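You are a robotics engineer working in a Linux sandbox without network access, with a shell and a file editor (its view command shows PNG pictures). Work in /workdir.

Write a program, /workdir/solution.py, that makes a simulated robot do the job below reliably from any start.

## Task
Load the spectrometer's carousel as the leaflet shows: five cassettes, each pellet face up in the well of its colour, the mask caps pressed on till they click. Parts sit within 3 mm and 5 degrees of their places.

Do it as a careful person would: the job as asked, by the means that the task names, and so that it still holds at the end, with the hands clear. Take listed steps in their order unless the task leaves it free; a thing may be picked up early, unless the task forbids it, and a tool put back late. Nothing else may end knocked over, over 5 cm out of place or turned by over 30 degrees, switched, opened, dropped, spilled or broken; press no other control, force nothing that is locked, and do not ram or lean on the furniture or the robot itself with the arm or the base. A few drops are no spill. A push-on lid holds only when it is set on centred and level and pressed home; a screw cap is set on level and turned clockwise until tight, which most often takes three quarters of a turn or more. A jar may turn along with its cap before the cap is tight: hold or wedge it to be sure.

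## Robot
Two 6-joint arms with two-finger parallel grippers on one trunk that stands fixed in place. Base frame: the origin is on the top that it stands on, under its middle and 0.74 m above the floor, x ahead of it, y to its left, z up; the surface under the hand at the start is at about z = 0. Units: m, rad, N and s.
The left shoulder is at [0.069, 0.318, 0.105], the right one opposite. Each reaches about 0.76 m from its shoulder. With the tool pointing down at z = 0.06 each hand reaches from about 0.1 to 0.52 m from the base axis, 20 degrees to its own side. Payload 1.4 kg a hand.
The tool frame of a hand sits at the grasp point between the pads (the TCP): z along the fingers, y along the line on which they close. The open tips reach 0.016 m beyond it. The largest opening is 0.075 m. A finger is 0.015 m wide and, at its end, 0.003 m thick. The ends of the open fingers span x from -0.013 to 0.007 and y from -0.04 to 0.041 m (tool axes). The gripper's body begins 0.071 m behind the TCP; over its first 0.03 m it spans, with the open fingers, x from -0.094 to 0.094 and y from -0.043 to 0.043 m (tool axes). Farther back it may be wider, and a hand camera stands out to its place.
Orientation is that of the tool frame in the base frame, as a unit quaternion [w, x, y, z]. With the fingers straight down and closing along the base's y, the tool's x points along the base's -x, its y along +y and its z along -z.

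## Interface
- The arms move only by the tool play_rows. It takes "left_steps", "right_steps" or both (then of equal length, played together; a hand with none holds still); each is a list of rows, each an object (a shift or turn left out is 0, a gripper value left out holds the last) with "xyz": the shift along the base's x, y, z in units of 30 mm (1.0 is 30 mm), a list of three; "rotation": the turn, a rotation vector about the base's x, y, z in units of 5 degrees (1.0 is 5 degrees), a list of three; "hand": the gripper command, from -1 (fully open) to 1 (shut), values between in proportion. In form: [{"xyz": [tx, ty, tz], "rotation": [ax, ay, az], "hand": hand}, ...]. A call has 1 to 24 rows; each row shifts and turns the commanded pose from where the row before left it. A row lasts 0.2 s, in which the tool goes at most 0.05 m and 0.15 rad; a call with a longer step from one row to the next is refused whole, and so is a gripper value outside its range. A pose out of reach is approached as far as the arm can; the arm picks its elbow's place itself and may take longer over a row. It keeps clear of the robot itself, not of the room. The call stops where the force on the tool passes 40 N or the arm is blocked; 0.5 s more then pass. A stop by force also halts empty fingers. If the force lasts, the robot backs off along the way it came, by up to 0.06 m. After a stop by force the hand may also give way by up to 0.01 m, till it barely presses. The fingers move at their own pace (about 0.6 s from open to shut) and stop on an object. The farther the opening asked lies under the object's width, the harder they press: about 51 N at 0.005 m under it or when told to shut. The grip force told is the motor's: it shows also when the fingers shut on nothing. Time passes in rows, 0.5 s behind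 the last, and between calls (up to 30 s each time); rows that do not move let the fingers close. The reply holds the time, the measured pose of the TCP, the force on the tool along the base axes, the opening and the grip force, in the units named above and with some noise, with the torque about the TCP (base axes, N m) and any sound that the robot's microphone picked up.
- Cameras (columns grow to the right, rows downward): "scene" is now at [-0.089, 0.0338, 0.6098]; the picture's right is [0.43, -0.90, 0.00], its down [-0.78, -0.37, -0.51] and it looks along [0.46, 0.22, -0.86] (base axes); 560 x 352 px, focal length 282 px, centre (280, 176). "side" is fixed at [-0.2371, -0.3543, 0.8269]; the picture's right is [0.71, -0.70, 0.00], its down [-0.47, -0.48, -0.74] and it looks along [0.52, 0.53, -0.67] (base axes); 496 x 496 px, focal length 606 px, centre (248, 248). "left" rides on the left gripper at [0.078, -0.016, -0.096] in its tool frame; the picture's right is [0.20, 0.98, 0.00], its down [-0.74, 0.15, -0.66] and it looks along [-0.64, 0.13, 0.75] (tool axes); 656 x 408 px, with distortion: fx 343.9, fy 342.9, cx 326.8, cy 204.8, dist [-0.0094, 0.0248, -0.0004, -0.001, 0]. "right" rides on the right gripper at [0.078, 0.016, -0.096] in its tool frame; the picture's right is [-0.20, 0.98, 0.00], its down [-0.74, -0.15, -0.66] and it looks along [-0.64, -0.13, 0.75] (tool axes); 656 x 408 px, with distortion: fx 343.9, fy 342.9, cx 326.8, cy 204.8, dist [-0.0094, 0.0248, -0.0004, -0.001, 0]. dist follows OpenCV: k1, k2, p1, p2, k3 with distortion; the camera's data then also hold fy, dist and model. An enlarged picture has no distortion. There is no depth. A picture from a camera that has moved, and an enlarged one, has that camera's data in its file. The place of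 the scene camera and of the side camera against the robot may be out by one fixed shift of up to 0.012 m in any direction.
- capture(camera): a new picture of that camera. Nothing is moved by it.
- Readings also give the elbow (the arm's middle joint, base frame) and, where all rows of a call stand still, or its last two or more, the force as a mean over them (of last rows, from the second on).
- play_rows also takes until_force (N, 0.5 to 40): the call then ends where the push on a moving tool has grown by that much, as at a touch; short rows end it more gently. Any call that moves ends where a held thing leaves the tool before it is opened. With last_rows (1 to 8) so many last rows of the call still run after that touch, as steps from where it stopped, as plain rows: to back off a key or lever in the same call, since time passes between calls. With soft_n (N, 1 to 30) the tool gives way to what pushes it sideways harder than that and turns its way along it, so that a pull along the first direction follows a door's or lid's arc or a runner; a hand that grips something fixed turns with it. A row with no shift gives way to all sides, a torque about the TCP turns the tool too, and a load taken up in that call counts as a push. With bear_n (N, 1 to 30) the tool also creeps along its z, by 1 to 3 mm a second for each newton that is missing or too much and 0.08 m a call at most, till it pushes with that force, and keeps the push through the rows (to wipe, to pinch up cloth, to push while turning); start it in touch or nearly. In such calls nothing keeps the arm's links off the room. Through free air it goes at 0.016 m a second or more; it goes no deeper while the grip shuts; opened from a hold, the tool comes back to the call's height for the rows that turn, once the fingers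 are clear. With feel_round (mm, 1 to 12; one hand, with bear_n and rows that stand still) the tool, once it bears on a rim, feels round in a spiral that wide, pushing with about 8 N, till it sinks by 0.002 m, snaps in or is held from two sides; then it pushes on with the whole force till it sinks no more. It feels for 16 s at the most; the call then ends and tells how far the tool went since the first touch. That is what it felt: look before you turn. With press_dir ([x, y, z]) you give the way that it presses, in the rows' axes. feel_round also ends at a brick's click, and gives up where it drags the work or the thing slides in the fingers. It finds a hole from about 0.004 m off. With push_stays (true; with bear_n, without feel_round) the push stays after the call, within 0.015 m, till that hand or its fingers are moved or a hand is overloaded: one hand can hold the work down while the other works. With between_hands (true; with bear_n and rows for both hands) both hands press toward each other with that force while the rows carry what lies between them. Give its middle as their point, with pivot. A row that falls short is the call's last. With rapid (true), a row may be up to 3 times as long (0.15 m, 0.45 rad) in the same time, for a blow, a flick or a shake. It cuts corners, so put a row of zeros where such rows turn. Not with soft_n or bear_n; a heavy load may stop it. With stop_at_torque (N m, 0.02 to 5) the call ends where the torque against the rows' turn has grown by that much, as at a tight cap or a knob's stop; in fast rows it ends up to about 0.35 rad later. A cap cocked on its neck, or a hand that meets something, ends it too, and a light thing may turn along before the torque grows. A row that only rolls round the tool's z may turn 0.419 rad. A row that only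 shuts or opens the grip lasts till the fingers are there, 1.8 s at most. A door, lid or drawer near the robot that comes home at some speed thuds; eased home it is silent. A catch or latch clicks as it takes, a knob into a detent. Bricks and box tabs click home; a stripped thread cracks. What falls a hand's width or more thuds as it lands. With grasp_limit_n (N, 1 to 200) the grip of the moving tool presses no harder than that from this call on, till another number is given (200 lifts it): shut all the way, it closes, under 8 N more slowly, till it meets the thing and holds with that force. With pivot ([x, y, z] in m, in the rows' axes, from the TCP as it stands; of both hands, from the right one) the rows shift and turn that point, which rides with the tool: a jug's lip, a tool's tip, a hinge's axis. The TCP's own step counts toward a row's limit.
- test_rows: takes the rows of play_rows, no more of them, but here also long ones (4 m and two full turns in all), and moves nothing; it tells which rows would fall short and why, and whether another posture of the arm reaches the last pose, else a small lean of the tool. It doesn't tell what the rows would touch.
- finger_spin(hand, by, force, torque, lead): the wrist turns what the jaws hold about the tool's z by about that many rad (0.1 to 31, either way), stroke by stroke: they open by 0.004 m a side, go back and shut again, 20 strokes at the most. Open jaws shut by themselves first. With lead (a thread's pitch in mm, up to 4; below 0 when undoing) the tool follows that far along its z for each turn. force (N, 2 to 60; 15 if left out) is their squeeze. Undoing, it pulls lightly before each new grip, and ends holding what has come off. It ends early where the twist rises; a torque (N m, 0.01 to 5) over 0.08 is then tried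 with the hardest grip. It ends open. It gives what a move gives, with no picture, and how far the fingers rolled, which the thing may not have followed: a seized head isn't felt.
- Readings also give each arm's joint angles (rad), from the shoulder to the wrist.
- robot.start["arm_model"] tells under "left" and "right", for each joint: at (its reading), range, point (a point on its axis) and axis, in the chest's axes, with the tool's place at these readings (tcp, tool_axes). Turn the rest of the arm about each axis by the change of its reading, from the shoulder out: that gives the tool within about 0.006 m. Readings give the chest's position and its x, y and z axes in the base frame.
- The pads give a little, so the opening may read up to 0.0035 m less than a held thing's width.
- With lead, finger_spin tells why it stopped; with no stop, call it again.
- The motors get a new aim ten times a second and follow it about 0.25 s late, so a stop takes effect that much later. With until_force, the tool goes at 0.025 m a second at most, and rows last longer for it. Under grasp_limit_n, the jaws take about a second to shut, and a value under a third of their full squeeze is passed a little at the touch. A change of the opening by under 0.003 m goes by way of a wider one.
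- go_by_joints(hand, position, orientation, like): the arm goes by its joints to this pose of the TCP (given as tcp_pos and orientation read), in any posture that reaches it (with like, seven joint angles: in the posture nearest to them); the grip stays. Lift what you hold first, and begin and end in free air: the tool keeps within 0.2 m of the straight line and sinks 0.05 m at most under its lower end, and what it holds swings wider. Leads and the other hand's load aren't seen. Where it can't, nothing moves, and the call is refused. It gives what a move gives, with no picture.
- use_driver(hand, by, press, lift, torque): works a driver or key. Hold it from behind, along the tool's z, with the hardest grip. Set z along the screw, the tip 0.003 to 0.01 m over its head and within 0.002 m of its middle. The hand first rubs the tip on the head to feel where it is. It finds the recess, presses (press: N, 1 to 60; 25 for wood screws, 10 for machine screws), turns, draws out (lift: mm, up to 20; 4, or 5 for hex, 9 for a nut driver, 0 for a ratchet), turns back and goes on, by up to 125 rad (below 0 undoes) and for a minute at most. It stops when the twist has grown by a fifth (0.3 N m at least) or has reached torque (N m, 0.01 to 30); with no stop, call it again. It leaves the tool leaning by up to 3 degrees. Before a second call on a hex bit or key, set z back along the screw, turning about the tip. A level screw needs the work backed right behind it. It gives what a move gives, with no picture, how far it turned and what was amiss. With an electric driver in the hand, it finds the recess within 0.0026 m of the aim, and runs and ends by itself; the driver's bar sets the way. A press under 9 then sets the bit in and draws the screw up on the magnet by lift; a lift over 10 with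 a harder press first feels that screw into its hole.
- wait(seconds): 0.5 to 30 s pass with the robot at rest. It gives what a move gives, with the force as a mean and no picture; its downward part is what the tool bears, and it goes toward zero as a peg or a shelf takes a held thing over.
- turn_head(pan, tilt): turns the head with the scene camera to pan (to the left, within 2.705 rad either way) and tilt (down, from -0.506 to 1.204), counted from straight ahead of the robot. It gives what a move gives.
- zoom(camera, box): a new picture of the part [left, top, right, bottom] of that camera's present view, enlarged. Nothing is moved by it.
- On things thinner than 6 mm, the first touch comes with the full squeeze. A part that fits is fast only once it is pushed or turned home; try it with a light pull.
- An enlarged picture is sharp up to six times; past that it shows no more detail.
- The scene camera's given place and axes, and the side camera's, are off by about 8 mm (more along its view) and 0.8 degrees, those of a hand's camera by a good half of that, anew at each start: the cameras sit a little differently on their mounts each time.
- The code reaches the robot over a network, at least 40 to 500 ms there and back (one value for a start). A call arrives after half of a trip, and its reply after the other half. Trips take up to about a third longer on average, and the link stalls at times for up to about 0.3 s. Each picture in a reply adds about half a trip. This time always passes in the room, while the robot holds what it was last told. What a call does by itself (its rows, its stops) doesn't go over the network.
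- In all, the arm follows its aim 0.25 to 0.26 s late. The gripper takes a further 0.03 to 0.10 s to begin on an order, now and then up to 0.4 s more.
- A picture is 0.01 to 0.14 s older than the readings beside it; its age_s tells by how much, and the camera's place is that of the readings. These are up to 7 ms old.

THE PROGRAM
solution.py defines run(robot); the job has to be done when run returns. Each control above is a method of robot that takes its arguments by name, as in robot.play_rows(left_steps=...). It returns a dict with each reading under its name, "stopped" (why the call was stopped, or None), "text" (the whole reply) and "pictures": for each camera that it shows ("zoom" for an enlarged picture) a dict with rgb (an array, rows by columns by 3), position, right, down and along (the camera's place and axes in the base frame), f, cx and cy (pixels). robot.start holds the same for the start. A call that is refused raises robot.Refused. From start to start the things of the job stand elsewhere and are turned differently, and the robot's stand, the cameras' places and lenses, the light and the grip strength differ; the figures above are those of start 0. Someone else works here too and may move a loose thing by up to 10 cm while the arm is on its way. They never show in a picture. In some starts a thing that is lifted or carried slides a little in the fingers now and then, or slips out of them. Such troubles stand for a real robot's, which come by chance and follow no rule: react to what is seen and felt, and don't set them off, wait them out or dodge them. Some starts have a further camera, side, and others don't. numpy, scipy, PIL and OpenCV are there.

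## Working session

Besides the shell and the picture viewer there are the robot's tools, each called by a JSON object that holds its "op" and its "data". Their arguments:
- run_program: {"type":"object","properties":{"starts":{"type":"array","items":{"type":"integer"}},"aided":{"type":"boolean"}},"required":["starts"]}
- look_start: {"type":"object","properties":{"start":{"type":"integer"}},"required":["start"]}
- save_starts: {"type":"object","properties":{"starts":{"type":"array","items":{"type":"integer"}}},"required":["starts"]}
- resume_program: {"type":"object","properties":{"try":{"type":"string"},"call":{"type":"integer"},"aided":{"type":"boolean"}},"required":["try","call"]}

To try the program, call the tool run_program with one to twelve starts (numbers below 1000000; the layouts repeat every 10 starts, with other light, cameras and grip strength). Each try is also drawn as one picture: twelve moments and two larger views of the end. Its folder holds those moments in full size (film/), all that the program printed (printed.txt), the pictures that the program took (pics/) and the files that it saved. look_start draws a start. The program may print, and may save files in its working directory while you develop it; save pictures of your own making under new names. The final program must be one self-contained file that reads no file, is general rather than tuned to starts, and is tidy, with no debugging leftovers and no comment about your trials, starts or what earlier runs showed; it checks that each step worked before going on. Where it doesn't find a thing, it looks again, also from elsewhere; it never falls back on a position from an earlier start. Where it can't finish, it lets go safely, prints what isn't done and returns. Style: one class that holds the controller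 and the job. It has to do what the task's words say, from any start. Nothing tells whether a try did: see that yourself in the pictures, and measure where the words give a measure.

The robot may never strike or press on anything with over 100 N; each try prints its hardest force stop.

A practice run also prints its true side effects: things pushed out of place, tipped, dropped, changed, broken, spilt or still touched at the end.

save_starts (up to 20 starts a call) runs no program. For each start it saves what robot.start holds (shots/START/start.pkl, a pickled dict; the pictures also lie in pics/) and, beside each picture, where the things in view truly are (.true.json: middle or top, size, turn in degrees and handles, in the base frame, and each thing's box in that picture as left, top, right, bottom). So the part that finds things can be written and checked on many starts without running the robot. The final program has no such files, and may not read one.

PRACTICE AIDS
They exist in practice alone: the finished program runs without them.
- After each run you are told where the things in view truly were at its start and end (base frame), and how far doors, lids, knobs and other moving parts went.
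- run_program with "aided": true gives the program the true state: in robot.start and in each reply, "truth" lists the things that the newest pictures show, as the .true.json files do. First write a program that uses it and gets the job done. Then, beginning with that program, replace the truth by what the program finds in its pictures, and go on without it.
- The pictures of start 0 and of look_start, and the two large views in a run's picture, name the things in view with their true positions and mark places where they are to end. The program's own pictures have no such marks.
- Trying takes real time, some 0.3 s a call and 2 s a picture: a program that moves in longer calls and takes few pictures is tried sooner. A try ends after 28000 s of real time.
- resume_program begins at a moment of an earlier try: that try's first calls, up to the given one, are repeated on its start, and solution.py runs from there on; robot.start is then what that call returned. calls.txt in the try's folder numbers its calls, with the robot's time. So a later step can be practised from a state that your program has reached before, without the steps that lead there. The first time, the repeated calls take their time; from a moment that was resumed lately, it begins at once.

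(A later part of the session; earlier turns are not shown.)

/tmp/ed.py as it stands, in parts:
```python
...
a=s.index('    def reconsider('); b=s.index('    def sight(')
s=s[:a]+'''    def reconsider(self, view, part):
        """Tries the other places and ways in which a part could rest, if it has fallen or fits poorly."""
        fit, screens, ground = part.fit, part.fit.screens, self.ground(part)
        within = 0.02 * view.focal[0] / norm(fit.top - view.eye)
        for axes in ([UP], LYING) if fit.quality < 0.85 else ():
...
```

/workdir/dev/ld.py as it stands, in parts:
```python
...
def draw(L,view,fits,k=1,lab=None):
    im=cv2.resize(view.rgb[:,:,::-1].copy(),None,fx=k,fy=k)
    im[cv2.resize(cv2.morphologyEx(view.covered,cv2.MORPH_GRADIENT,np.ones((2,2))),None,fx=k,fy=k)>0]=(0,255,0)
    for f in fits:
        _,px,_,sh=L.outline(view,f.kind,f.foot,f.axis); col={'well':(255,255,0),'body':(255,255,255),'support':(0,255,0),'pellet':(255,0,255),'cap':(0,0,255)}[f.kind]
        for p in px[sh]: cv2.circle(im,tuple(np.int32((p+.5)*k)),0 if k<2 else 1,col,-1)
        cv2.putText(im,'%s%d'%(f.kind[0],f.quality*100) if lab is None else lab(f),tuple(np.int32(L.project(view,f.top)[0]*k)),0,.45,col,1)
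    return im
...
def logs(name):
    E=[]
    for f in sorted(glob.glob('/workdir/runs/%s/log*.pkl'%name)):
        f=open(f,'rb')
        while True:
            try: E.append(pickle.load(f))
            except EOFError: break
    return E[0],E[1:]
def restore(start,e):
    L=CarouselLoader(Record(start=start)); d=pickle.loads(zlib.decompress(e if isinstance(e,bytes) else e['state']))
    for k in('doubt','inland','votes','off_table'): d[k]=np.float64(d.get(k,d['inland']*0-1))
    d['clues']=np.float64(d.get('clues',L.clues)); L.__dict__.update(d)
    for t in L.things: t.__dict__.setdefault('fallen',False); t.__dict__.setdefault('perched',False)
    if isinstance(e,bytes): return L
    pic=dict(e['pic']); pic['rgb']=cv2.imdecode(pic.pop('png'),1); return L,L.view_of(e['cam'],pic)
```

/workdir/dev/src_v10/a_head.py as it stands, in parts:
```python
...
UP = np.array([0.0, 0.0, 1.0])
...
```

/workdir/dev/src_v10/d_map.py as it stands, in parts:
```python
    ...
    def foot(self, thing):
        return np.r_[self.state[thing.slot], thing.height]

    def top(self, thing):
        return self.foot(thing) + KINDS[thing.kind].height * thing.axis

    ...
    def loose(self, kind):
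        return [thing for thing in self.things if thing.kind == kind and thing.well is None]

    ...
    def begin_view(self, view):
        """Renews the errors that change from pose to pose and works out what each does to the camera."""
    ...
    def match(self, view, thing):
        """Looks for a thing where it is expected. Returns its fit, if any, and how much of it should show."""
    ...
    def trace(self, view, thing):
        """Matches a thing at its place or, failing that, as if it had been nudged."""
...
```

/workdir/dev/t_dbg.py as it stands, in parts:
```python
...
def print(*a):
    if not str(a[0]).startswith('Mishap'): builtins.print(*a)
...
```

```bash
cd /workdir/dev; export OMP_NUM_THREADS=1 OPENBLAS_NUM_THREADS=1; grep -E " v12[4-7]\]" ../runs/045_start76/trace.txt | cut -c1-180; cat > v2.py <<'EOF'
from ld import *
start,E=logs('045_start76'); L,v=restore(start,E[125]); w=[w for w in L.loose('well') if w.colour=='white'][0]
L.begin_view(v); print(L.match(v,w)); f,s=L.trace(v,w); print(f,s)
im=draw(L,v,[f,Record(kind='well',foot=L.foot(w),top=L.top(w),axis=UP,quality=0)],2); cv2.imwrite('/tmp/a.png',im)
EOF
python3 v2.py
```

```text
[938 v124]   look right seen 2 new [] lost [] missing []
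[943 v125]   look right seen 3 new [] lost [] missing []
[948 v126]   look right seen 5 new [] lost [] missing []
[953 v127]   look right seen 5 new [] lost [] missing []
[953 v127]   base [ 9.9 -5.9  5.8] off [ 1.6  0.8 -0.1  1.8  1.2  2.1] mount [ 1.4 -1.1 11.4]
[953 v127] PICK right cap[ -39.5 -100.4] cost 7.3 lean 0.60 open 69 q [128. -24. 150.  25.  21.  34.] ASIDE
[953 v127]   lookouts [array([ 0., -0., 46.]), array([ -1., -30.,  86.]), array([ 33.9, -31.2,  46. ])] 0.1s
(namespace(kind='well', top=array([0.3, 0.2, 0. ]), axis=array([ 0., -0.,  1.]), foot=array([0.3, 0.2, 0. ]), spread=array([[ 0., -0.,  0.],
       [-0.,  0., -0.],
       [ 0., -0.,  0.]]), quality=np.float64(0.8367346938775511), evidence=np.int64(33), shown=np.float64(0.4803921568627451), screens=[(0, 0, 0.052, 0, 0.045), (0, 0, 0.044, 0.04, 0.075), (np.float64(-0.007999999999999998), 0, 0.027, np.float64(0.045), np.float64(0.075)), (np.float64(-0.017), 0, 0.027, np.float64(0.075), np.float64(0.105)), (np.float64(-0.025999999999999995), 0, 0.027, np.float64(0.105), np.float64(0.135)), (np.float64(-0.034999999999999996), 0, 0.027, np.float64(0.135), np.float64(0.16499999999999998)), (np.float64(-0.044), 0, 0.027, np.float64(0.16499999999999998), np.float64(0.195)), (np.float64(-0.053), 0, 0.027, np.float64(0.195), np.float64(0.22499999999999998)), (np.float64(-0.06199999999999999), 0, 0.027, np.float64(0.22499999999999998), np.float64(0.255)), (np.float64(-0.07100000000000001), 0, 0.027, np.float64(0.255), np.float64(0.28500000000000003)), (np.float64(-0.08), 0, 0.027, np.float64(0.285), np.float64(0.315)), (np.float64(-0.08900000000000001), 0, 0.027, np.float64(0.315), np.float64(0.34500000000000003)), (np.float64(-0.098), 0, 0.027, np.float64(0.345), np.float64(0.375)), (np.float64(-0.10699999999999998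), 0, 0.027, np.float64(0.37499999999999994), np.float64(0.40499999999999997)), (np.float64(-0.116), 0, 0.027, np.float64(0.40499999999999997), np.float64(0.435)), (np.float64(-0.125), 0, 0.027, np.float64(0.435), np.float64(0.465)), (np.float64(-0.13399999999999998), 0, 0.027, np.float64(0.46499999999999997), np.float64(0.495)), (np.float64(-0.143), 0, 0.027, np.float64(0.495), np.float64(0.525)), (np.float64(-0.152), 0, 0.027, np.float64(0.525), np.float64(0.555)), (np.float64(0.04540167121929077), np.float64(0.3026942041859783), 0.045, 0, 0.135), (np.float64(0.06735692234010526), np.float64(-0.30682732882396835), 0.045, 0, 0.135), (np.float64(0.3599432708106908), np.float64(0.2760705767079201), 0.108, 0, 0.022), (np.float64(0.3599432708106908), np.float64(0.2760705767079201), 0.02, 0, 0.032), (np.float64(0.23188987607374278), np.float64(0.2762376302820607), np.float64(0.018), np.float64(0.2423890878722261), np.float64(0.2783890878722261)), (np.float64(0.23167582435113787), np.float64(0.304236788807583), np.float64(0.018), np.float64(0.24242519497296514), np.float64(0.27842519497296514)), (np.float64(0.231461772628533), np.float64(0.33223594733310524), np.float64(0.018), np.float64(0.24246130207370417), np.float64(0.2784613020737042)), (np.float64(0.19304688544598558), np.float64(0.2759575978966965), np.float64(0.018), np.float64(0.2292687349442323), np.float64(0.2652687349442323)), (np.float64(0.1928328337233807), np.float64(0.30395675642221875), np.float64(0.018), np.float64(0.22930484204497134), np.float64(0.26530484204497135)), (np.float64(0.1926187820007758), np.float64(0.331955914947741), np.float64(0.018), np.float64(0.22934094914571038), np.float64(0.2653409491457104)), (np.float64(0.1542038948182284), np.float64(0.27567756551133227), np.float64(0.018), np.float64(0.2161483820162385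), np.float64(0.2521483820162385)), (np.float64(0.15398984309562352), np.float64(0.30367672403685453), np.float64(0.018), np.float64(0.21618448911697755), np.float64(0.25218448911697755)), (np.float64(0.15377579137301864), np.float64(0.3316758825623768), np.float64(0.018), np.float64(0.21622059621771658), np.float64(0.2522205962177166)), (np.float64(0.18099319694270688), np.float64(0.3038210379108269), np.float64(0.034), np.float64(0.24835915107235598), np.float64(0.316359151072356)), (np.float64(0.17139349144486324), np.float64(0.30371099587456324), np.float64(0.034), np.float64(0.2767815637972625), np.float64(0.34478156379726244)), (np.float64(0.1617937859470196), np.float64(0.30360095383829955), np.float64(0.034), np.float64(0.3052039765221689), np.float64(0.37320397652216897)), (np.float64(0.05292080407563625), np.float64(0.2838958829892418), np.float64(0.019), np.float64(0.22108090150294327), np.float64(0.2590809015029433)), (np.float64(0.162977749625087), np.float64(0.30361452568943875), np.float64(0.04), np.float64(0.2956985456194305), np.float64(0.37569854561943045)), (np.float64(0.15824165598667084), np.float64(0.30360168244600694), np.float64(0.04), np.float64(0.3097202877401248), np.float64(0.38972028774012474)), (np.float64(0.15350556234825471), np.float64(0.3035888392025752), np.float64(0.04), np.float64(0.32374202986081907), np.float64(0.40374202986081903)), (np.float64(0.14876946870983856), np.float64(0.3035759959591433), np.float64(0.04), np.float64(0.33776377198151336), np.float64(0.4177637719815133)), (np.float64(0.14403337507142244), np.float64(0.30356315271571155), np.float64(0.04), np.float64(0.35178551410220765), np.float64(0.4317855141022076)), (np.float64(0.1392972814330063), np.float64(0.30355030947227973), np.float64(0.04), np.float64(0.3658072562229019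), np.float64(0.44580725622290185)), (np.float64(0.09220296482503619), np.float64(0.30328399852257104), np.float64(0.04), np.float64(0.34772261020186146), np.float64(0.4277226102018614)), (np.float64(0.04510864821706605), np.float64(0.3030176875728623), np.float64(0.04), np.float64(0.329637964180821), np.float64(0.40963796418082093)), (np.float64(-0.00198566839090409), np.float64(0.3027513766231536), np.float64(0.05), np.float64(0.30155331815978054), np.float64(0.4015533181597805)), (np.float64(-0.049079984998874185), np.float64(0.3024850656734449), np.float64(0.062), np.float64(0.2714686721387401), np.float64(0.3954686721387401)), (np.float64(-0.0961743016068443), np.float64(0.30221875472373616), np.float64(0.062), np.float64(0.25338402611769967), np.float64(0.37738402611769967)), (np.float64(-0.0641444110345313), np.float64(0.3023521201636878), np.float64(0.052), np.float64(0.2214089344133915), np.float64(0.32540893441339147)), (np.float64(-0.032114520462218285), np.float64(0.3024854856036394), np.float64(0.04), np.float64(0.1914338427090833), np.float64(0.27143384270908333)), (np.float64(-8.462988990527026e-05), np.float64(0.302618851043591), np.float64(0.04), np.float64(0.14945875100477515), np.float64(0.22945875100477517)), (np.float64(0.031945260682407724), np.float64(0.3027522164835426), np.float64(0.04), np.float64(0.107483659300467), np.float64(0.187483659300467)), (np.float64(0.1746031728692008), np.float64(0.34144741463758616), 0.03, np.float64(0.12735295355996032), np.float64(0.1673529535599603)), (np.float64(0.18274875857612516), np.float64(0.3414952497520122), 0.03, np.float64(0.13854836089033365), np.float64(0.17854836089033363)), (np.float64(0.1840489593162386), np.float64(0.3414910118496108), 0.03, np.float64(0.14954253935330178), np.float64(0.18954253935330176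)), (np.float64(0.17874062259336884), np.float64(0.3414364084449269), 0.03, np.float64(0.1604154911008646), np.float64(0.20041549110086457)), (np.float64(0.1605236048056968), np.float64(0.3412860196510661), 0.03, np.float64(0.16903915888982313), np.float64(0.2090391588898231)), (np.float64(0.21433535767537015), np.float64(0.34167396695566826), 0.03, np.float64(0.18721564782421454), np.float64(0.22721564782421452)), (np.float64(0.1863265719732695), np.float64(0.34145026366404146), 0.03, np.float64(0.1946428599748883), np.float64(0.2346428599748883)), (np.float64(0.2327107871229034), np.float64(0.34178466331251545), 0.03, np.float64(0.2103104814225609), np.float64(0.2503104814225609)), (np.float64(0.18388468481769907), np.float64(0.3414108808758219), 0.03, np.float64(0.210706037760118), np.float64(0.250706037760118)), (np.float64(0.23428583363225228), np.float64(0.34177423997097744), 0.03, np.float64(0.22773049570570994), np.float64(0.26773049570570995)), (np.float64(0.189387375927274), np.float64(0.26655211945977436), 0.03, np.float64(0.1320563672315499), np.float64(0.17205636723154988)), (np.float64(0.1940276185775471), np.float64(0.2665746833589358), 0.03, np.float64(0.1420677427123238), np.float64(0.1820677427123238)), (np.float64(0.19982792189038848), np.float64(0.2666028882328876), 0.03, np.float64(0.1545819620632912), np.float64(0.19458196206329118)), (np.float64(0.19305113064378646), np.float64(0.2665376982380253), 0.03, np.float64(0.16495890046845424), np.float64(0.20495890046845422)), (np.float64(0.17903420859066052), np.float64(0.2664175893687608), 0.03, np.float64(0.17500127308621213), np.float64(0.2150012730862121)), (np.float64(0.15597711470191947), np.float64(0.26622958451455275), 0.03, np.float64(0.1841010635613651), np.float64(0.22410106356136508)), (np.float64(0.2023613298515534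), np.float64(0.26656398416302673), 0.03, np.float64(0.1997686850090377), np.float64(0.23976868500903767)), (np.float64(0.15085727176973618), np.float64(0.2661708954285455), 0.03, np.float64(0.19925968368131522), np.float64(0.2392596836813152)), (np.float64(0.20125842058428942), np.float64(0.26653425452370105), 0.03, np.float64(0.21628414162690715), np.float64(0.25628414162690716)), (np.float64(0.2516595693988426), np.float64(0.2668976136188566), 0.03, np.float64(0.23330859957249908), np.float64(0.2733085995724991)), (np.float64(0.42915769323504316), np.float64(0.2651872175403753), np.float64(0.033), np.float64(0.022000000000000026), np.float64(0.030000000000000027)), (np.float64(0.3709564967857169), np.float64(0.2069311897652448), np.float64(0.033), np.float64(0.022000000000000026), np.float64(0.030000000000000027)), (np.float64(0.3917605419164771), np.float64(0.3385258691392318), np.float64(0.033), np.float64(0.022000000000000026), np.float64(0.030000000000000027)), (np.float64(0.31028696994165555), np.float64(0.32550391703299725), np.float64(0.033), np.float64(0.022000000000000026), np.float64(0.030000000000000027)), (np.float64(-0.03932096045564613), np.float64(-0.1005611741272706), np.float64(0.0273), np.float64(-3.8163916471489756e-17), np.float64(0.03059999999999996)), (np.float64(0.42887306807006975), np.float64(0.2654710790963556), np.float64(0.026), np.float64(0.022), np.float64(0.054)), (np.float64(0.3913303719113829), np.float64(0.33873307736326325), np.float64(0.026), np.float64(0.022), np.float64(0.054)), (np.float64(0.3703854193444651), np.float64(0.20684060427426124), np.float64(0.026), np.float64(0.022), np.float64(0.054)), (np.float64(0.3097732890071059), np.float64(0.32534982857409006), np.float64(0.026), np.float64(0.022), np.float64(0.054)), (np.float64(0.29678033117781566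), np.float64(0.2441804455083857), np.float64(0.026), np.float64(0.022), np.float64(0.054)), (np.float64(0.4283361424428915), np.float64(0.26538780594861855), np.float64(0.01945), np.float64(0.026), np.float64(0.065)), (np.float64(0.3922602189974282), np.float64(0.33930665553015205), np.float64(0.01945), np.float64(0.026), np.float64(0.065)), (np.float64(0.36980176287600575), np.float64(0.2066809372396088), np.float64(0.01945), np.float64(0.026), np.float64(0.065)), (np.float64(0.3091837875241961), np.float64(0.32517101710513785), np.float64(0.01945), np.float64(0.026), np.float64(0.065)), (np.float64(0.2960867438732298), np.float64(0.24393575810026943), np.float64(0.01945), np.float64(0.026), np.float64(0.065)), (np.float64(0.4285686998478447), np.float64(0.265102794060088), np.float64(0.0157), np.float64(0.06199999999999999), np.float64(0.07269999999999999)), (np.float64(0.3924355948539717), np.float64(0.33928857880052565), np.float64(0.0157), np.float64(0.06199999999999999), np.float64(0.07269999999999999)), (np.float64(0.36963042936562224), np.float64(0.20692083072238623), np.float64(0.0157), np.float64(0.06199999999999999), np.float64(0.07269999999999999)), (np.float64(0.30945305909099297), np.float64(0.325183838498765), np.float64(0.0157), np.float64(0.06199999999999999), np.float64(0.07269999999999999)), (np.float64(0.2961023703789986), np.float64(0.24394590513135037), np.float64(0.0157), np.float64(0.06199999999999999), np.float64(0.07269999999999999)), (np.float64(0.42850288801189024), np.float64(0.2656973935173375), np.float64(0.0273), np.float64(0.046), np.float64(0.0766)), (np.float64(0.39179086374663286), np.float64(0.33893784560538487), np.float64(0.0273), np.float64(0.046), np.float64(0.0766)), (np.float64(0.37047857927850775), np.float64(0.2072602210156957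), np.float64(0.0273), np.float64(0.046), np.float64(0.0766)), (np.float64(0.30977016653058354), np.float64(0.32522143247203744), np.float64(0.0273), np.float64(0.046), np.float64(0.0766))], surprise=np.float64(1.9818300940532283)), np.float64(0.6274509803921569))
namespace(kind='well', top=array([0.3, 0.2, 0. ]), axis=array([ 0., -0.,  1.]), foot=array([0.3, 0.2, 0. ]), spread=array([[ 0., -0.,  0.],
       [-0.,  0., -0.],
       [ 0., -0.,  0.]]), quality=np.float64(0.8367346938775511), evidence=np.int64(33), shown=np.float64(0.4803921568627451), screens=[(0, 0, 0.052, 0, 0.045), (0, 0, 0.044, 0.04, 0.075), (np.float64(-0.007999999999999998), 0, 0.027, np.float64(0.045), np.float64(0.075)), (np.float64(-0.017), 0, 0.027, np.float64(0.075), np.float64(0.105)), (np.float64(-0.025999999999999995), 0, 0.027, np.float64(0.105), np.float64(0.135)), (np.float64(-0.034999999999999996), 0, 0.027, np.float64(0.135), np.float64(0.16499999999999998)), (np.float64(-0.044), 0, 0.027, np.float64(0.16499999999999998), np.float64(0.195)), (np.float64(-0.053), 0, 0.027, np.float64(0.195), np.float64(0.22499999999999998)), (np.float64(-0.06199999999999999), 0, 0.027, np.float64(0.22499999999999998), np.float64(0.255)), (np.float64(-0.07100000000000001), 0, 0.027, np.float64(0.255), np.float64(0.28500000000000003)), (np.float64(-0.08), 0, 0.027, np.float64(0.285), np.float64(0.315)), (np.float64(-0.08900000000000001), 0, 0.027, np.float64(0.315), np.float64(0.34500000000000003)), (np.float64(-0.098), 0, 0.027, np.float64(0.345), np.float64(0.375)), (np.float64(-0.10699999999999998), 0, 0.027, np.float64(0.37499999999999994), np.float64(0.40499999999999997)), (np.float64(-0.116), 0, 0.027, np.float64(0.40499999999999997), np.float64(0.435)), (np.float64(-0.125), 0, 0.027, np.float64(0.435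), np.float64(0.465)), (np.float64(-0.13399999999999998), 0, 0.027, np.float64(0.46499999999999997), np.float64(0.495)), (np.float64(-0.143), 0, 0.027, np.float64(0.495), np.float64(0.525)), (np.float64(-0.152), 0, 0.027, np.float64(0.525), np.float64(0.555)), (np.float64(0.04540167121929077), np.float64(0.3026942041859783), 0.045, 0, 0.135), (np.float64(0.06735692234010526), np.float64(-0.30682732882396835), 0.045, 0, 0.135), (np.float64(0.3599432708106908), np.float64(0.2760705767079201), 0.108, 0, 0.022), (np.float64(0.3599432708106908), np.float64(0.2760705767079201), 0.02, 0, 0.032), (np.float64(0.23188987607374278), np.float64(0.2762376302820607), np.float64(0.018), np.float64(0.2423890878722261), np.float64(0.2783890878722261)), (np.float64(0.23167582435113787), np.float64(0.304236788807583), np.float64(0.018), np.float64(0.24242519497296514), np.float64(0.27842519497296514)), (np.float64(0.231461772628533), np.float64(0.33223594733310524), np.float64(0.018), np.float64(0.24246130207370417), np.float64(0.2784613020737042)), (np.float64(0.19304688544598558), np.float64(0.2759575978966965), np.float64(0.018), np.float64(0.2292687349442323), np.float64(0.2652687349442323)), (np.float64(0.1928328337233807), np.float64(0.30395675642221875), np.float64(0.018), np.float64(0.22930484204497134), np.float64(0.26530484204497135)), (np.float64(0.1926187820007758), np.float64(0.331955914947741), np.float64(0.018), np.float64(0.22934094914571038), np.float64(0.2653409491457104)), (np.float64(0.1542038948182284), np.float64(0.27567756551133227), np.float64(0.018), np.float64(0.2161483820162385), np.float64(0.2521483820162385)), (np.float64(0.15398984309562352), np.float64(0.30367672403685453), np.float64(0.018), np.float64(0.21618448911697755), np.float64(0.25218448911697755)),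 (np.float64(0.15377579137301864), np.float64(0.3316758825623768), np.float64(0.018), np.float64(0.21622059621771658), np.float64(0.2522205962177166)), (np.float64(0.18099319694270688), np.float64(0.3038210379108269), np.float64(0.034), np.float64(0.24835915107235598), np.float64(0.316359151072356)), (np.float64(0.17139349144486324), np.float64(0.30371099587456324), np.float64(0.034), np.float64(0.2767815637972625), np.float64(0.34478156379726244)), (np.float64(0.1617937859470196), np.float64(0.30360095383829955), np.float64(0.034), np.float64(0.3052039765221689), np.float64(0.37320397652216897)), (np.float64(0.05292080407563625), np.float64(0.2838958829892418), np.float64(0.019), np.float64(0.22108090150294327), np.float64(0.2590809015029433)), (np.float64(0.162977749625087), np.float64(0.30361452568943875), np.float64(0.04), np.float64(0.2956985456194305), np.float64(0.37569854561943045)), (np.float64(0.15824165598667084), np.float64(0.30360168244600694), np.float64(0.04), np.float64(0.3097202877401248), np.float64(0.38972028774012474)), (np.float64(0.15350556234825471), np.float64(0.3035888392025752), np.float64(0.04), np.float64(0.32374202986081907), np.float64(0.40374202986081903)), (np.float64(0.14876946870983856), np.float64(0.3035759959591433), np.float64(0.04), np.float64(0.33776377198151336), np.float64(0.4177637719815133)), (np.float64(0.14403337507142244), np.float64(0.30356315271571155), np.float64(0.04), np.float64(0.35178551410220765), np.float64(0.4317855141022076)), (np.float64(0.1392972814330063), np.float64(0.30355030947227973), np.float64(0.04), np.float64(0.3658072562229019), np.float64(0.44580725622290185)), (np.float64(0.09220296482503619), np.float64(0.30328399852257104), np.float64(0.04), np.float64(0.34772261020186146), np.float64(0.4277226102018614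)), (np.float64(0.04510864821706605), np.float64(0.3030176875728623), np.float64(0.04), np.float64(0.329637964180821), np.float64(0.40963796418082093)), (np.float64(-0.00198566839090409), np.float64(0.3027513766231536), np.float64(0.05), np.float64(0.30155331815978054), np.float64(0.4015533181597805)), (np.float64(-0.049079984998874185), np.float64(0.3024850656734449), np.float64(0.062), np.float64(0.2714686721387401), np.float64(0.3954686721387401)), (np.float64(-0.0961743016068443), np.float64(0.30221875472373616), np.float64(0.062), np.float64(0.25338402611769967), np.float64(0.37738402611769967)), (np.float64(-0.0641444110345313), np.float64(0.3023521201636878), np.float64(0.052), np.float64(0.2214089344133915), np.float64(0.32540893441339147)), (np.float64(-0.032114520462218285), np.float64(0.3024854856036394), np.float64(0.04), np.float64(0.1914338427090833), np.float64(0.27143384270908333)), (np.float64(-8.462988990527026e-05), np.float64(0.302618851043591), np.float64(0.04), np.float64(0.14945875100477515), np.float64(0.22945875100477517)), (np.float64(0.031945260682407724), np.float64(0.3027522164835426), np.float64(0.04), np.float64(0.107483659300467), np.float64(0.187483659300467)), (np.float64(0.1746031728692008), np.float64(0.34144741463758616), 0.03, np.float64(0.12735295355996032), np.float64(0.1673529535599603)), (np.float64(0.18274875857612516), np.float64(0.3414952497520122), 0.03, np.float64(0.13854836089033365), np.float64(0.17854836089033363)), (np.float64(0.1840489593162386), np.float64(0.3414910118496108), 0.03, np.float64(0.14954253935330178), np.float64(0.18954253935330176)), (np.float64(0.17874062259336884), np.float64(0.3414364084449269), 0.03, np.float64(0.1604154911008646), np.float64(0.20041549110086457)), (np.float64(0.1605236048056968), np.float64(0.3412860196510661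), 0.03, np.float64(0.16903915888982313), np.float64(0.2090391588898231)), (np.float64(0.21433535767537015), np.float64(0.34167396695566826), 0.03, np.float64(0.18721564782421454), np.float64(0.22721564782421452)), (np.float64(0.1863265719732695), np.float64(0.34145026366404146), 0.03, np.float64(0.1946428599748883), np.float64(0.2346428599748883)), (np.float64(0.2327107871229034), np.float64(0.34178466331251545), 0.03, np.float64(0.2103104814225609), np.float64(0.2503104814225609)), (np.float64(0.18388468481769907), np.float64(0.3414108808758219), 0.03, np.float64(0.210706037760118), np.float64(0.250706037760118)), (np.float64(0.23428583363225228), np.float64(0.34177423997097744), 0.03, np.float64(0.22773049570570994), np.float64(0.26773049570570995)), (np.float64(0.189387375927274), np.float64(0.26655211945977436), 0.03, np.float64(0.1320563672315499), np.float64(0.17205636723154988)), (np.float64(0.1940276185775471), np.float64(0.2665746833589358), 0.03, np.float64(0.1420677427123238), np.float64(0.1820677427123238)), (np.float64(0.19982792189038848), np.float64(0.2666028882328876), 0.03, np.float64(0.1545819620632912), np.float64(0.19458196206329118)), (np.float64(0.19305113064378646), np.float64(0.2665376982380253), 0.03, np.float64(0.16495890046845424), np.float64(0.20495890046845422)), (np.float64(0.17903420859066052), np.float64(0.2664175893687608), 0.03, np.float64(0.17500127308621213), np.float64(0.2150012730862121)), (np.float64(0.15597711470191947), np.float64(0.26622958451455275), 0.03, np.float64(0.1841010635613651), np.float64(0.22410106356136508)), (np.float64(0.2023613298515534), np.float64(0.26656398416302673), 0.03, np.float64(0.1997686850090377), np.float64(0.23976868500903767)), (np.float64(0.15085727176973618), np.float64(0.2661708954285455), 0.03,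 np.float64(0.19925968368131522), np.float64(0.2392596836813152)), (np.float64(0.20125842058428942), np.float64(0.26653425452370105), 0.03, np.float64(0.21628414162690715), np.float64(0.25628414162690716)), (np.float64(0.2516595693988426), np.float64(0.2668976136188566), 0.03, np.float64(0.23330859957249908), np.float64(0.2733085995724991)), (np.float64(0.42915769323504316), np.float64(0.2651872175403753), np.float64(0.033), np.float64(0.022000000000000026), np.float64(0.030000000000000027)), (np.float64(0.3709564967857169), np.float64(0.2069311897652448), np.float64(0.033), np.float64(0.022000000000000026), np.float64(0.030000000000000027)), (np.float64(0.3917605419164771), np.float64(0.3385258691392318), np.float64(0.033), np.float64(0.022000000000000026), np.float64(0.030000000000000027)), (np.float64(0.31028696994165555), np.float64(0.32550391703299725), np.float64(0.033), np.float64(0.022000000000000026), np.float64(0.030000000000000027)), (np.float64(-0.03932096045564613), np.float64(-0.1005611741272706), np.float64(0.0273), np.float64(-3.8163916471489756e-17), np.float64(0.03059999999999996)), (np.float64(0.42887306807006975), np.float64(0.2654710790963556), np.float64(0.026), np.float64(0.022), np.float64(0.054)), (np.float64(0.3913303719113829), np.float64(0.33873307736326325), np.float64(0.026), np.float64(0.022), np.float64(0.054)), (np.float64(0.3703854193444651), np.float64(0.20684060427426124), np.float64(0.026), np.float64(0.022), np.float64(0.054)), (np.float64(0.3097732890071059), np.float64(0.32534982857409006), np.float64(0.026), np.float64(0.022), np.float64(0.054)), (np.float64(0.29678033117781566), np.float64(0.2441804455083857), np.float64(0.026), np.float64(0.022), np.float64(0.054)), (np.float64(0.4283361424428915), np.float64(0.26538780594861855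), np.float64(0.01945), np.float64(0.026), np.float64(0.065)), (np.float64(0.3922602189974282), np.float64(0.33930665553015205), np.float64(0.01945), np.float64(0.026), np.float64(0.065)), (np.float64(0.36980176287600575), np.float64(0.2066809372396088), np.float64(0.01945), np.float64(0.026), np.float64(0.065)), (np.float64(0.3091837875241961), np.float64(0.32517101710513785), np.float64(0.01945), np.float64(0.026), np.float64(0.065)), (np.float64(0.2960867438732298), np.float64(0.24393575810026943), np.float64(0.01945), np.float64(0.026), np.float64(0.065)), (np.float64(0.4285686998478447), np.float64(0.265102794060088), np.float64(0.0157), np.float64(0.06199999999999999), np.float64(0.07269999999999999)), (np.float64(0.3924355948539717), np.float64(0.33928857880052565), np.float64(0.0157), np.float64(0.06199999999999999), np.float64(0.07269999999999999)), (np.float64(0.36963042936562224), np.float64(0.20692083072238623), np.float64(0.0157), np.float64(0.06199999999999999), np.float64(0.07269999999999999)), (np.float64(0.30945305909099297), np.float64(0.325183838498765), np.float64(0.0157), np.float64(0.06199999999999999), np.float64(0.07269999999999999)), (np.float64(0.2961023703789986), np.float64(0.24394590513135037), np.float64(0.0157), np.float64(0.06199999999999999), np.float64(0.07269999999999999)), (np.float64(0.42850288801189024), np.float64(0.2656973935173375), np.float64(0.0273), np.float64(0.046), np.float64(0.0766)), (np.float64(0.39179086374663286), np.float64(0.33893784560538487), np.float64(0.0273), np.float64(0.046), np.float64(0.0766)), (np.float64(0.37047857927850775), np.float64(0.2072602210156957), np.float64(0.0273), np.float64(0.046), np.float64(0.0766)), (np.float64(0.30977016653058354), np.float64(0.32522143247203744), np.float64(0.0273), np.float64(0.046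), np.float64(0.0766))], surprise=np.float64(1.9818300940532283)) 0.6274509803921569
```

View /tmp/a.png

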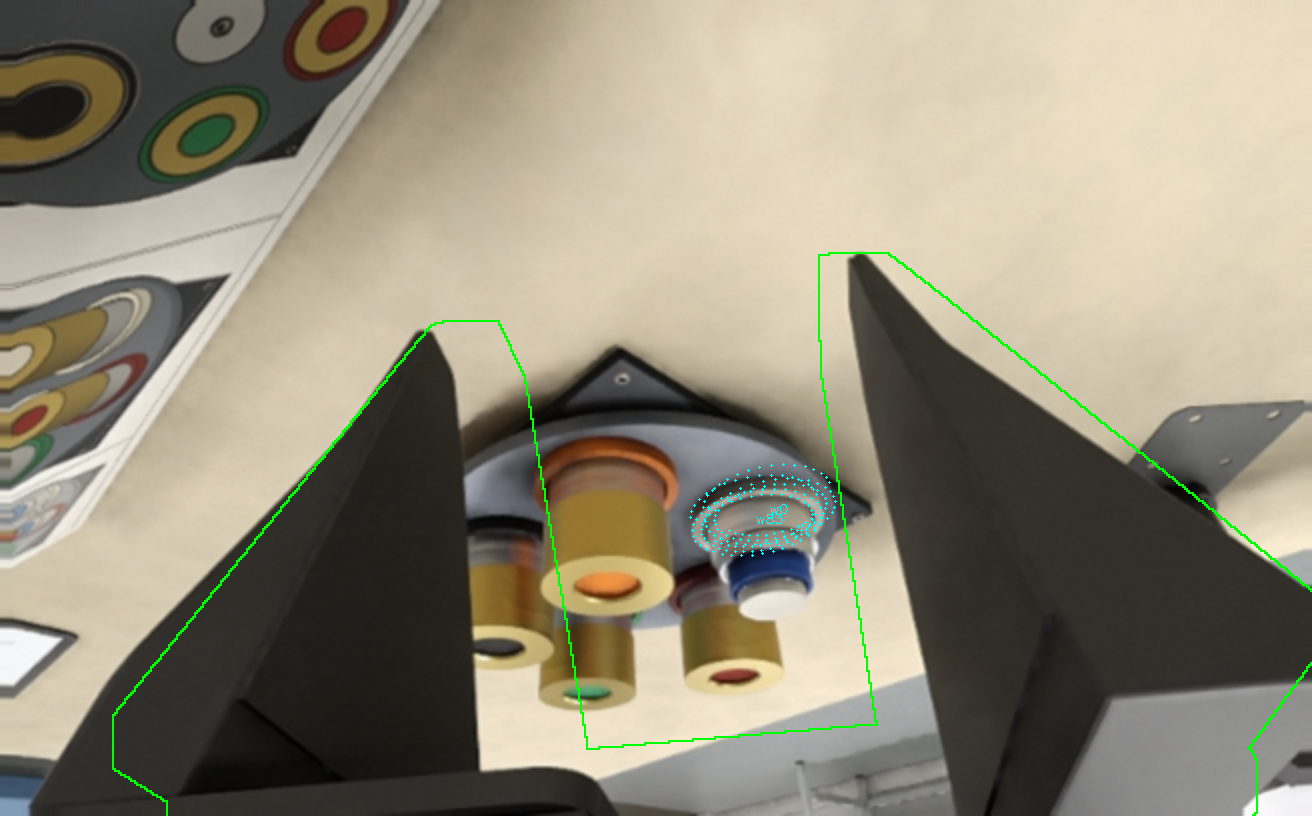

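```bash
cd /workdir/dev; awk '{n=substr($1,2)+0; if(n>=385 && n<=470) print}' ../runs/045_start72/trace.txt | grep -v -E "lookouts|settle" | cut -c1-190 | head -40; echo; awk '{n=substr($1,2)+0; if(n>=640 && n<=680) print}' ../runs/045_start70/trace.txt | cut -c1-190
```

```text
[385 v56]   look left seen 2 new [] lost [] missing []
[385 v56]   sight [ 0.1 -0.1  0. ] q 0.91 truth[496. 389.  20.] tilt 0
[390 v56]   held w 38.0 foot err [-0.6  0.  -0.7]
[390 v56] INSERT support orange well[448.5 124.3]
[393 v56] DROP support from [471.5 206.4 159.2] carousel [437.6 193.5  22. ]
[395 v56]    ~ wait ['heard: thud, thud']
[395 v56] RECOVER RuntimeError: the left arm stopped: dropped for practice
[395 v56] EXPLORE ['support']
[395 v56] OVERLOOK [437.6 193.5  22. ] 140
[401 v57]   look left seen 10 new [] lost [] missing ['support']
[401 v57]   after drop [-460.  584. -720.] 90; [822. 387.  20.] 0; [733. 472.  20.] 0; [713. 303.  20.] 0; [504. 191.  46.] 0
[406 v58]   look left seen 13 new [] lost [] missing ['support']
[411 v59]   look left seen 12 new [] lost [] missing ['support']
[416 v60]   look left seen 14 new [] lost [] missing ['support']
[416 v60]   perched support in 4 views: [] 14s
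[416 v60] EXPLORE ['support']
[416 v60] OVERLOOK [437.6 193.5  22. ] 140
[422 v61]   look left seen 9 new [] lost [] missing ['support']
[427 v62]   look left seen 15 new [] lost [] missing ['support']
[432 v63]   look left seen 13 new [] lost [] missing ['support']
[437 v64]   look left seen 14 new [] lost [] missing ['support']
[437 v64]   perched support in 4 views: [] 9s
[437 v64] EXPLORE ['support']
[447 v65]   look scene seen 7 new  lost [] missing ['support']
[449 v66]   look scene seen 6 new  lost [] missing ['support']
[451 v67]   look scene seen 0 new  lost [] missing ['support']
[453 v68]   look scene seen 2 new  lost [] missing ['support']
[455 v69]   look scene seen 18 new  lost [] missing ['support']
[457 v70]   look scene seen 15 new  lost [] missing ['support']
[459 v71]   look scene seen 0 new  lost [] missing ['support']
[461 v72]   look scene seen 0 new  lost [] missing ['support']
[463 v73]   look scene seen 4 new  lost [] missing ['support']
[465 v74]   look scene seen 1 new  lost [] missing ['support']
[467 v75]   look scene seen 0 new  lost [] missing ['support']
[468 v75] EXPLORE ['support']

[640 v85]   look left seen 5 new [] lost [] missing []
[640 v85]   hold dfoot [ 2.7 -0.6  6.4] daxis [-0.2  0.   0.1] at [330.9 221.  105.3] 
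[646 v85]   settle [1.2 0.2 0.8] -> [-0.  -0.3  0. ] in 5
[647 v85]   entered [-0.7 -0.  15.3] (mouth 21)
[648 v85]   settle [-0.1  0.   1. ] -> [-0.3  0.1 -0. ] in 0
[649 v85]   entered [ 4.8 -1.2  9.4] (mouth 8)
[649 v85]   before press: snapped False body truth[293. 234.  38.] tilt 0
[658 v85]   seated [ 5.9 -0.8  6. ] snap False F [-2.4, 0.2, 4.4] 
[658 v85] RECOVER RuntimeError: the cap didn't go home
[659 v85] INSERT cap white well[302.3 230.7]
[659 v85]   lookouts [array([-0. ,  0. , 90.7]), array([ 24.5, -39.1,  50.7]), array([ 5.2, 34.6, 50.7])] 0.2s
[664 v86]   look left seen 5 new [] lost [] missing []
[664 v86] RECOVER RuntimeError: the cap in the fingers isn't recognised
[664 v86] INSERT cap white well[302.3 230.7]
[664 v86]   lookouts [array([-0. ,  0. , 90.7]), array([ 24.5, -39.1,  50.7]), array([ 5.2, 34.6, 50.7])] 0.2s
[665 v87]   look left seen 5 new [] lost [] missing []
[665 v87] RECOVER RuntimeError: the cap in the fingers isn't recognised
[665 v87] ASIDE
[665 v87]   spot [350. 120.   0.] axis [0. 0. 1.] fall 0.00 lean 0.31 0.4s
[670 v88]   look left seen 0 new [] lost [] missing []
[676 v89]   look left seen 1 new [] lost [] missing []
[676 v89] PICK left cap[253.3 -69.3] cost 0.0 lean 0.30 open 69 q [-66.  24.  95.  39.  -1.   1.]
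[676 v89]   lookouts [array([-0.,  0., 46.]), array([-12.3,  27.4,  86. ]), array([-31.9, -14.3,  86. ])] 0.4s
```

```bash
cd /workdir/runs; for d in 045_*; do echo "$d snaps $(grep -c 'heard: snap' $d/trace.txt)"; done; grep -h -B3 "seated.*snap False" 045_*/trace.txt | grep -A3 "before press" | cut -c1-150 | head -40
```

```text
045_start70 snaps 5
045_start71 snaps 5
045_start72 snaps 0
045_start73 snaps 5
045_start74 snaps 5
045_start75 snaps 5
045_start76 snaps 5
045_start77 snaps 5
045_start78 snaps 5
045_start79 snaps 5
[649 v85]   before press: snapped False body truth[293. 234.  38.] tilt 0
[658 v85]   seated [ 5.9 -0.8  6. ] snap False F [-2.4, 0.2, 4.4] 
--
[141 v28]   hold dfoot [-0.2  0.7 -0.3] daxis [-0.1 -0.   0. ] at [497.6 190.9  69.5] truth[505. 192.  70.] tilt 1
--
[1155 v158]   before press: snapped False body truth[301. 241.  41.] tilt 0
[1164 v158]   seated [0.3 0.2 0.5] snap False F [-2.4, 0.4, 3.6] truth[302. 241.  62.] tilt 0
--
[72 v17]   hold dfoot [0.8 0.5 0.4] daxis [-0.5  0.   0.2] at [426.7 187.7  67.6] truth[428. 194.  68.] tilt 1
```

```bash
cd /workdir/dev; export OMP_NUM_THREADS=1 OPENBLAS_NUM_THREADS=1; awk '{n=substr($1,2)+0; if(n>=615 && n<=641) print}' ../runs/045_start70/trace.txt | cut -c1-190; python3 tv.py 045_start70 83 84 85 86 87 88
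```

```text
[615 v82]   entered [-0.4 -0.1 15.6] (mouth 21)
[617 v82]   settle [-0.3 -1.  -1.9] -> [-0.1 -0.3 -0. ] in 1
[618 v82]   entered [-0.4 -0.3  2.4] (mouth 8)
[618 v82]   before press: snapped False body truth[371. 341.  38.] tilt 0
[620 v82]    ~ play_rows ['heard: snap']
[620 v82]   seated [-1.1 -1.1 -0.3] snap True F [1.1, 0.1, 9.4] 
[624 v83]   look left seen 3 new [] lost [] missing []
[624 v83]   check off [-0.5 -0.3] lean [ 0.4 -0.1] q 0.97 
[624 v83] PICK left cap[436.8 117.7] cost 0.0 lean 0.30 open 69 q [-28.  22.  98.  38.  -2.   1.]
[624 v83]   lookouts [array([-0.,  0., 46.]), array([-26.5,  14. ,  86. ]), array([-16.4, -30.9,  86. ])] 0.2s
[629 v84]   look left seen 2 new [] lost [] missing []
[629 v84]   sight [ 0.  -0.1  0. ] q 0.91 
[630 v84]   settle [ 1.4  0.4 -0.9] -> [ 1.4  0.4 -0.9] in 0
[633 v84]   settle [ 1.6  0.  -0.9] -> [ 0.6 -0.2  0.1] in 2
[635 v84]   held w 53.7 foot err [ 0.7  0.  -0.1]
[635 v84] INSERT cap white well[302.3 230.7]
[635 v84]   lookouts [array([28.4, -9.5, 50.7]), array([-0. ,  0. , 90.7]), array([11.1, 33.2, 50.7])] 0.2s
[640 v85]   look left seen 5 new [] lost [] missing []
[640 v85]   hold dfoot [ 2.7 -0.6  6.4] daxis [-0.2  0.   0.1] at [330.9 221.  105.3] 
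```

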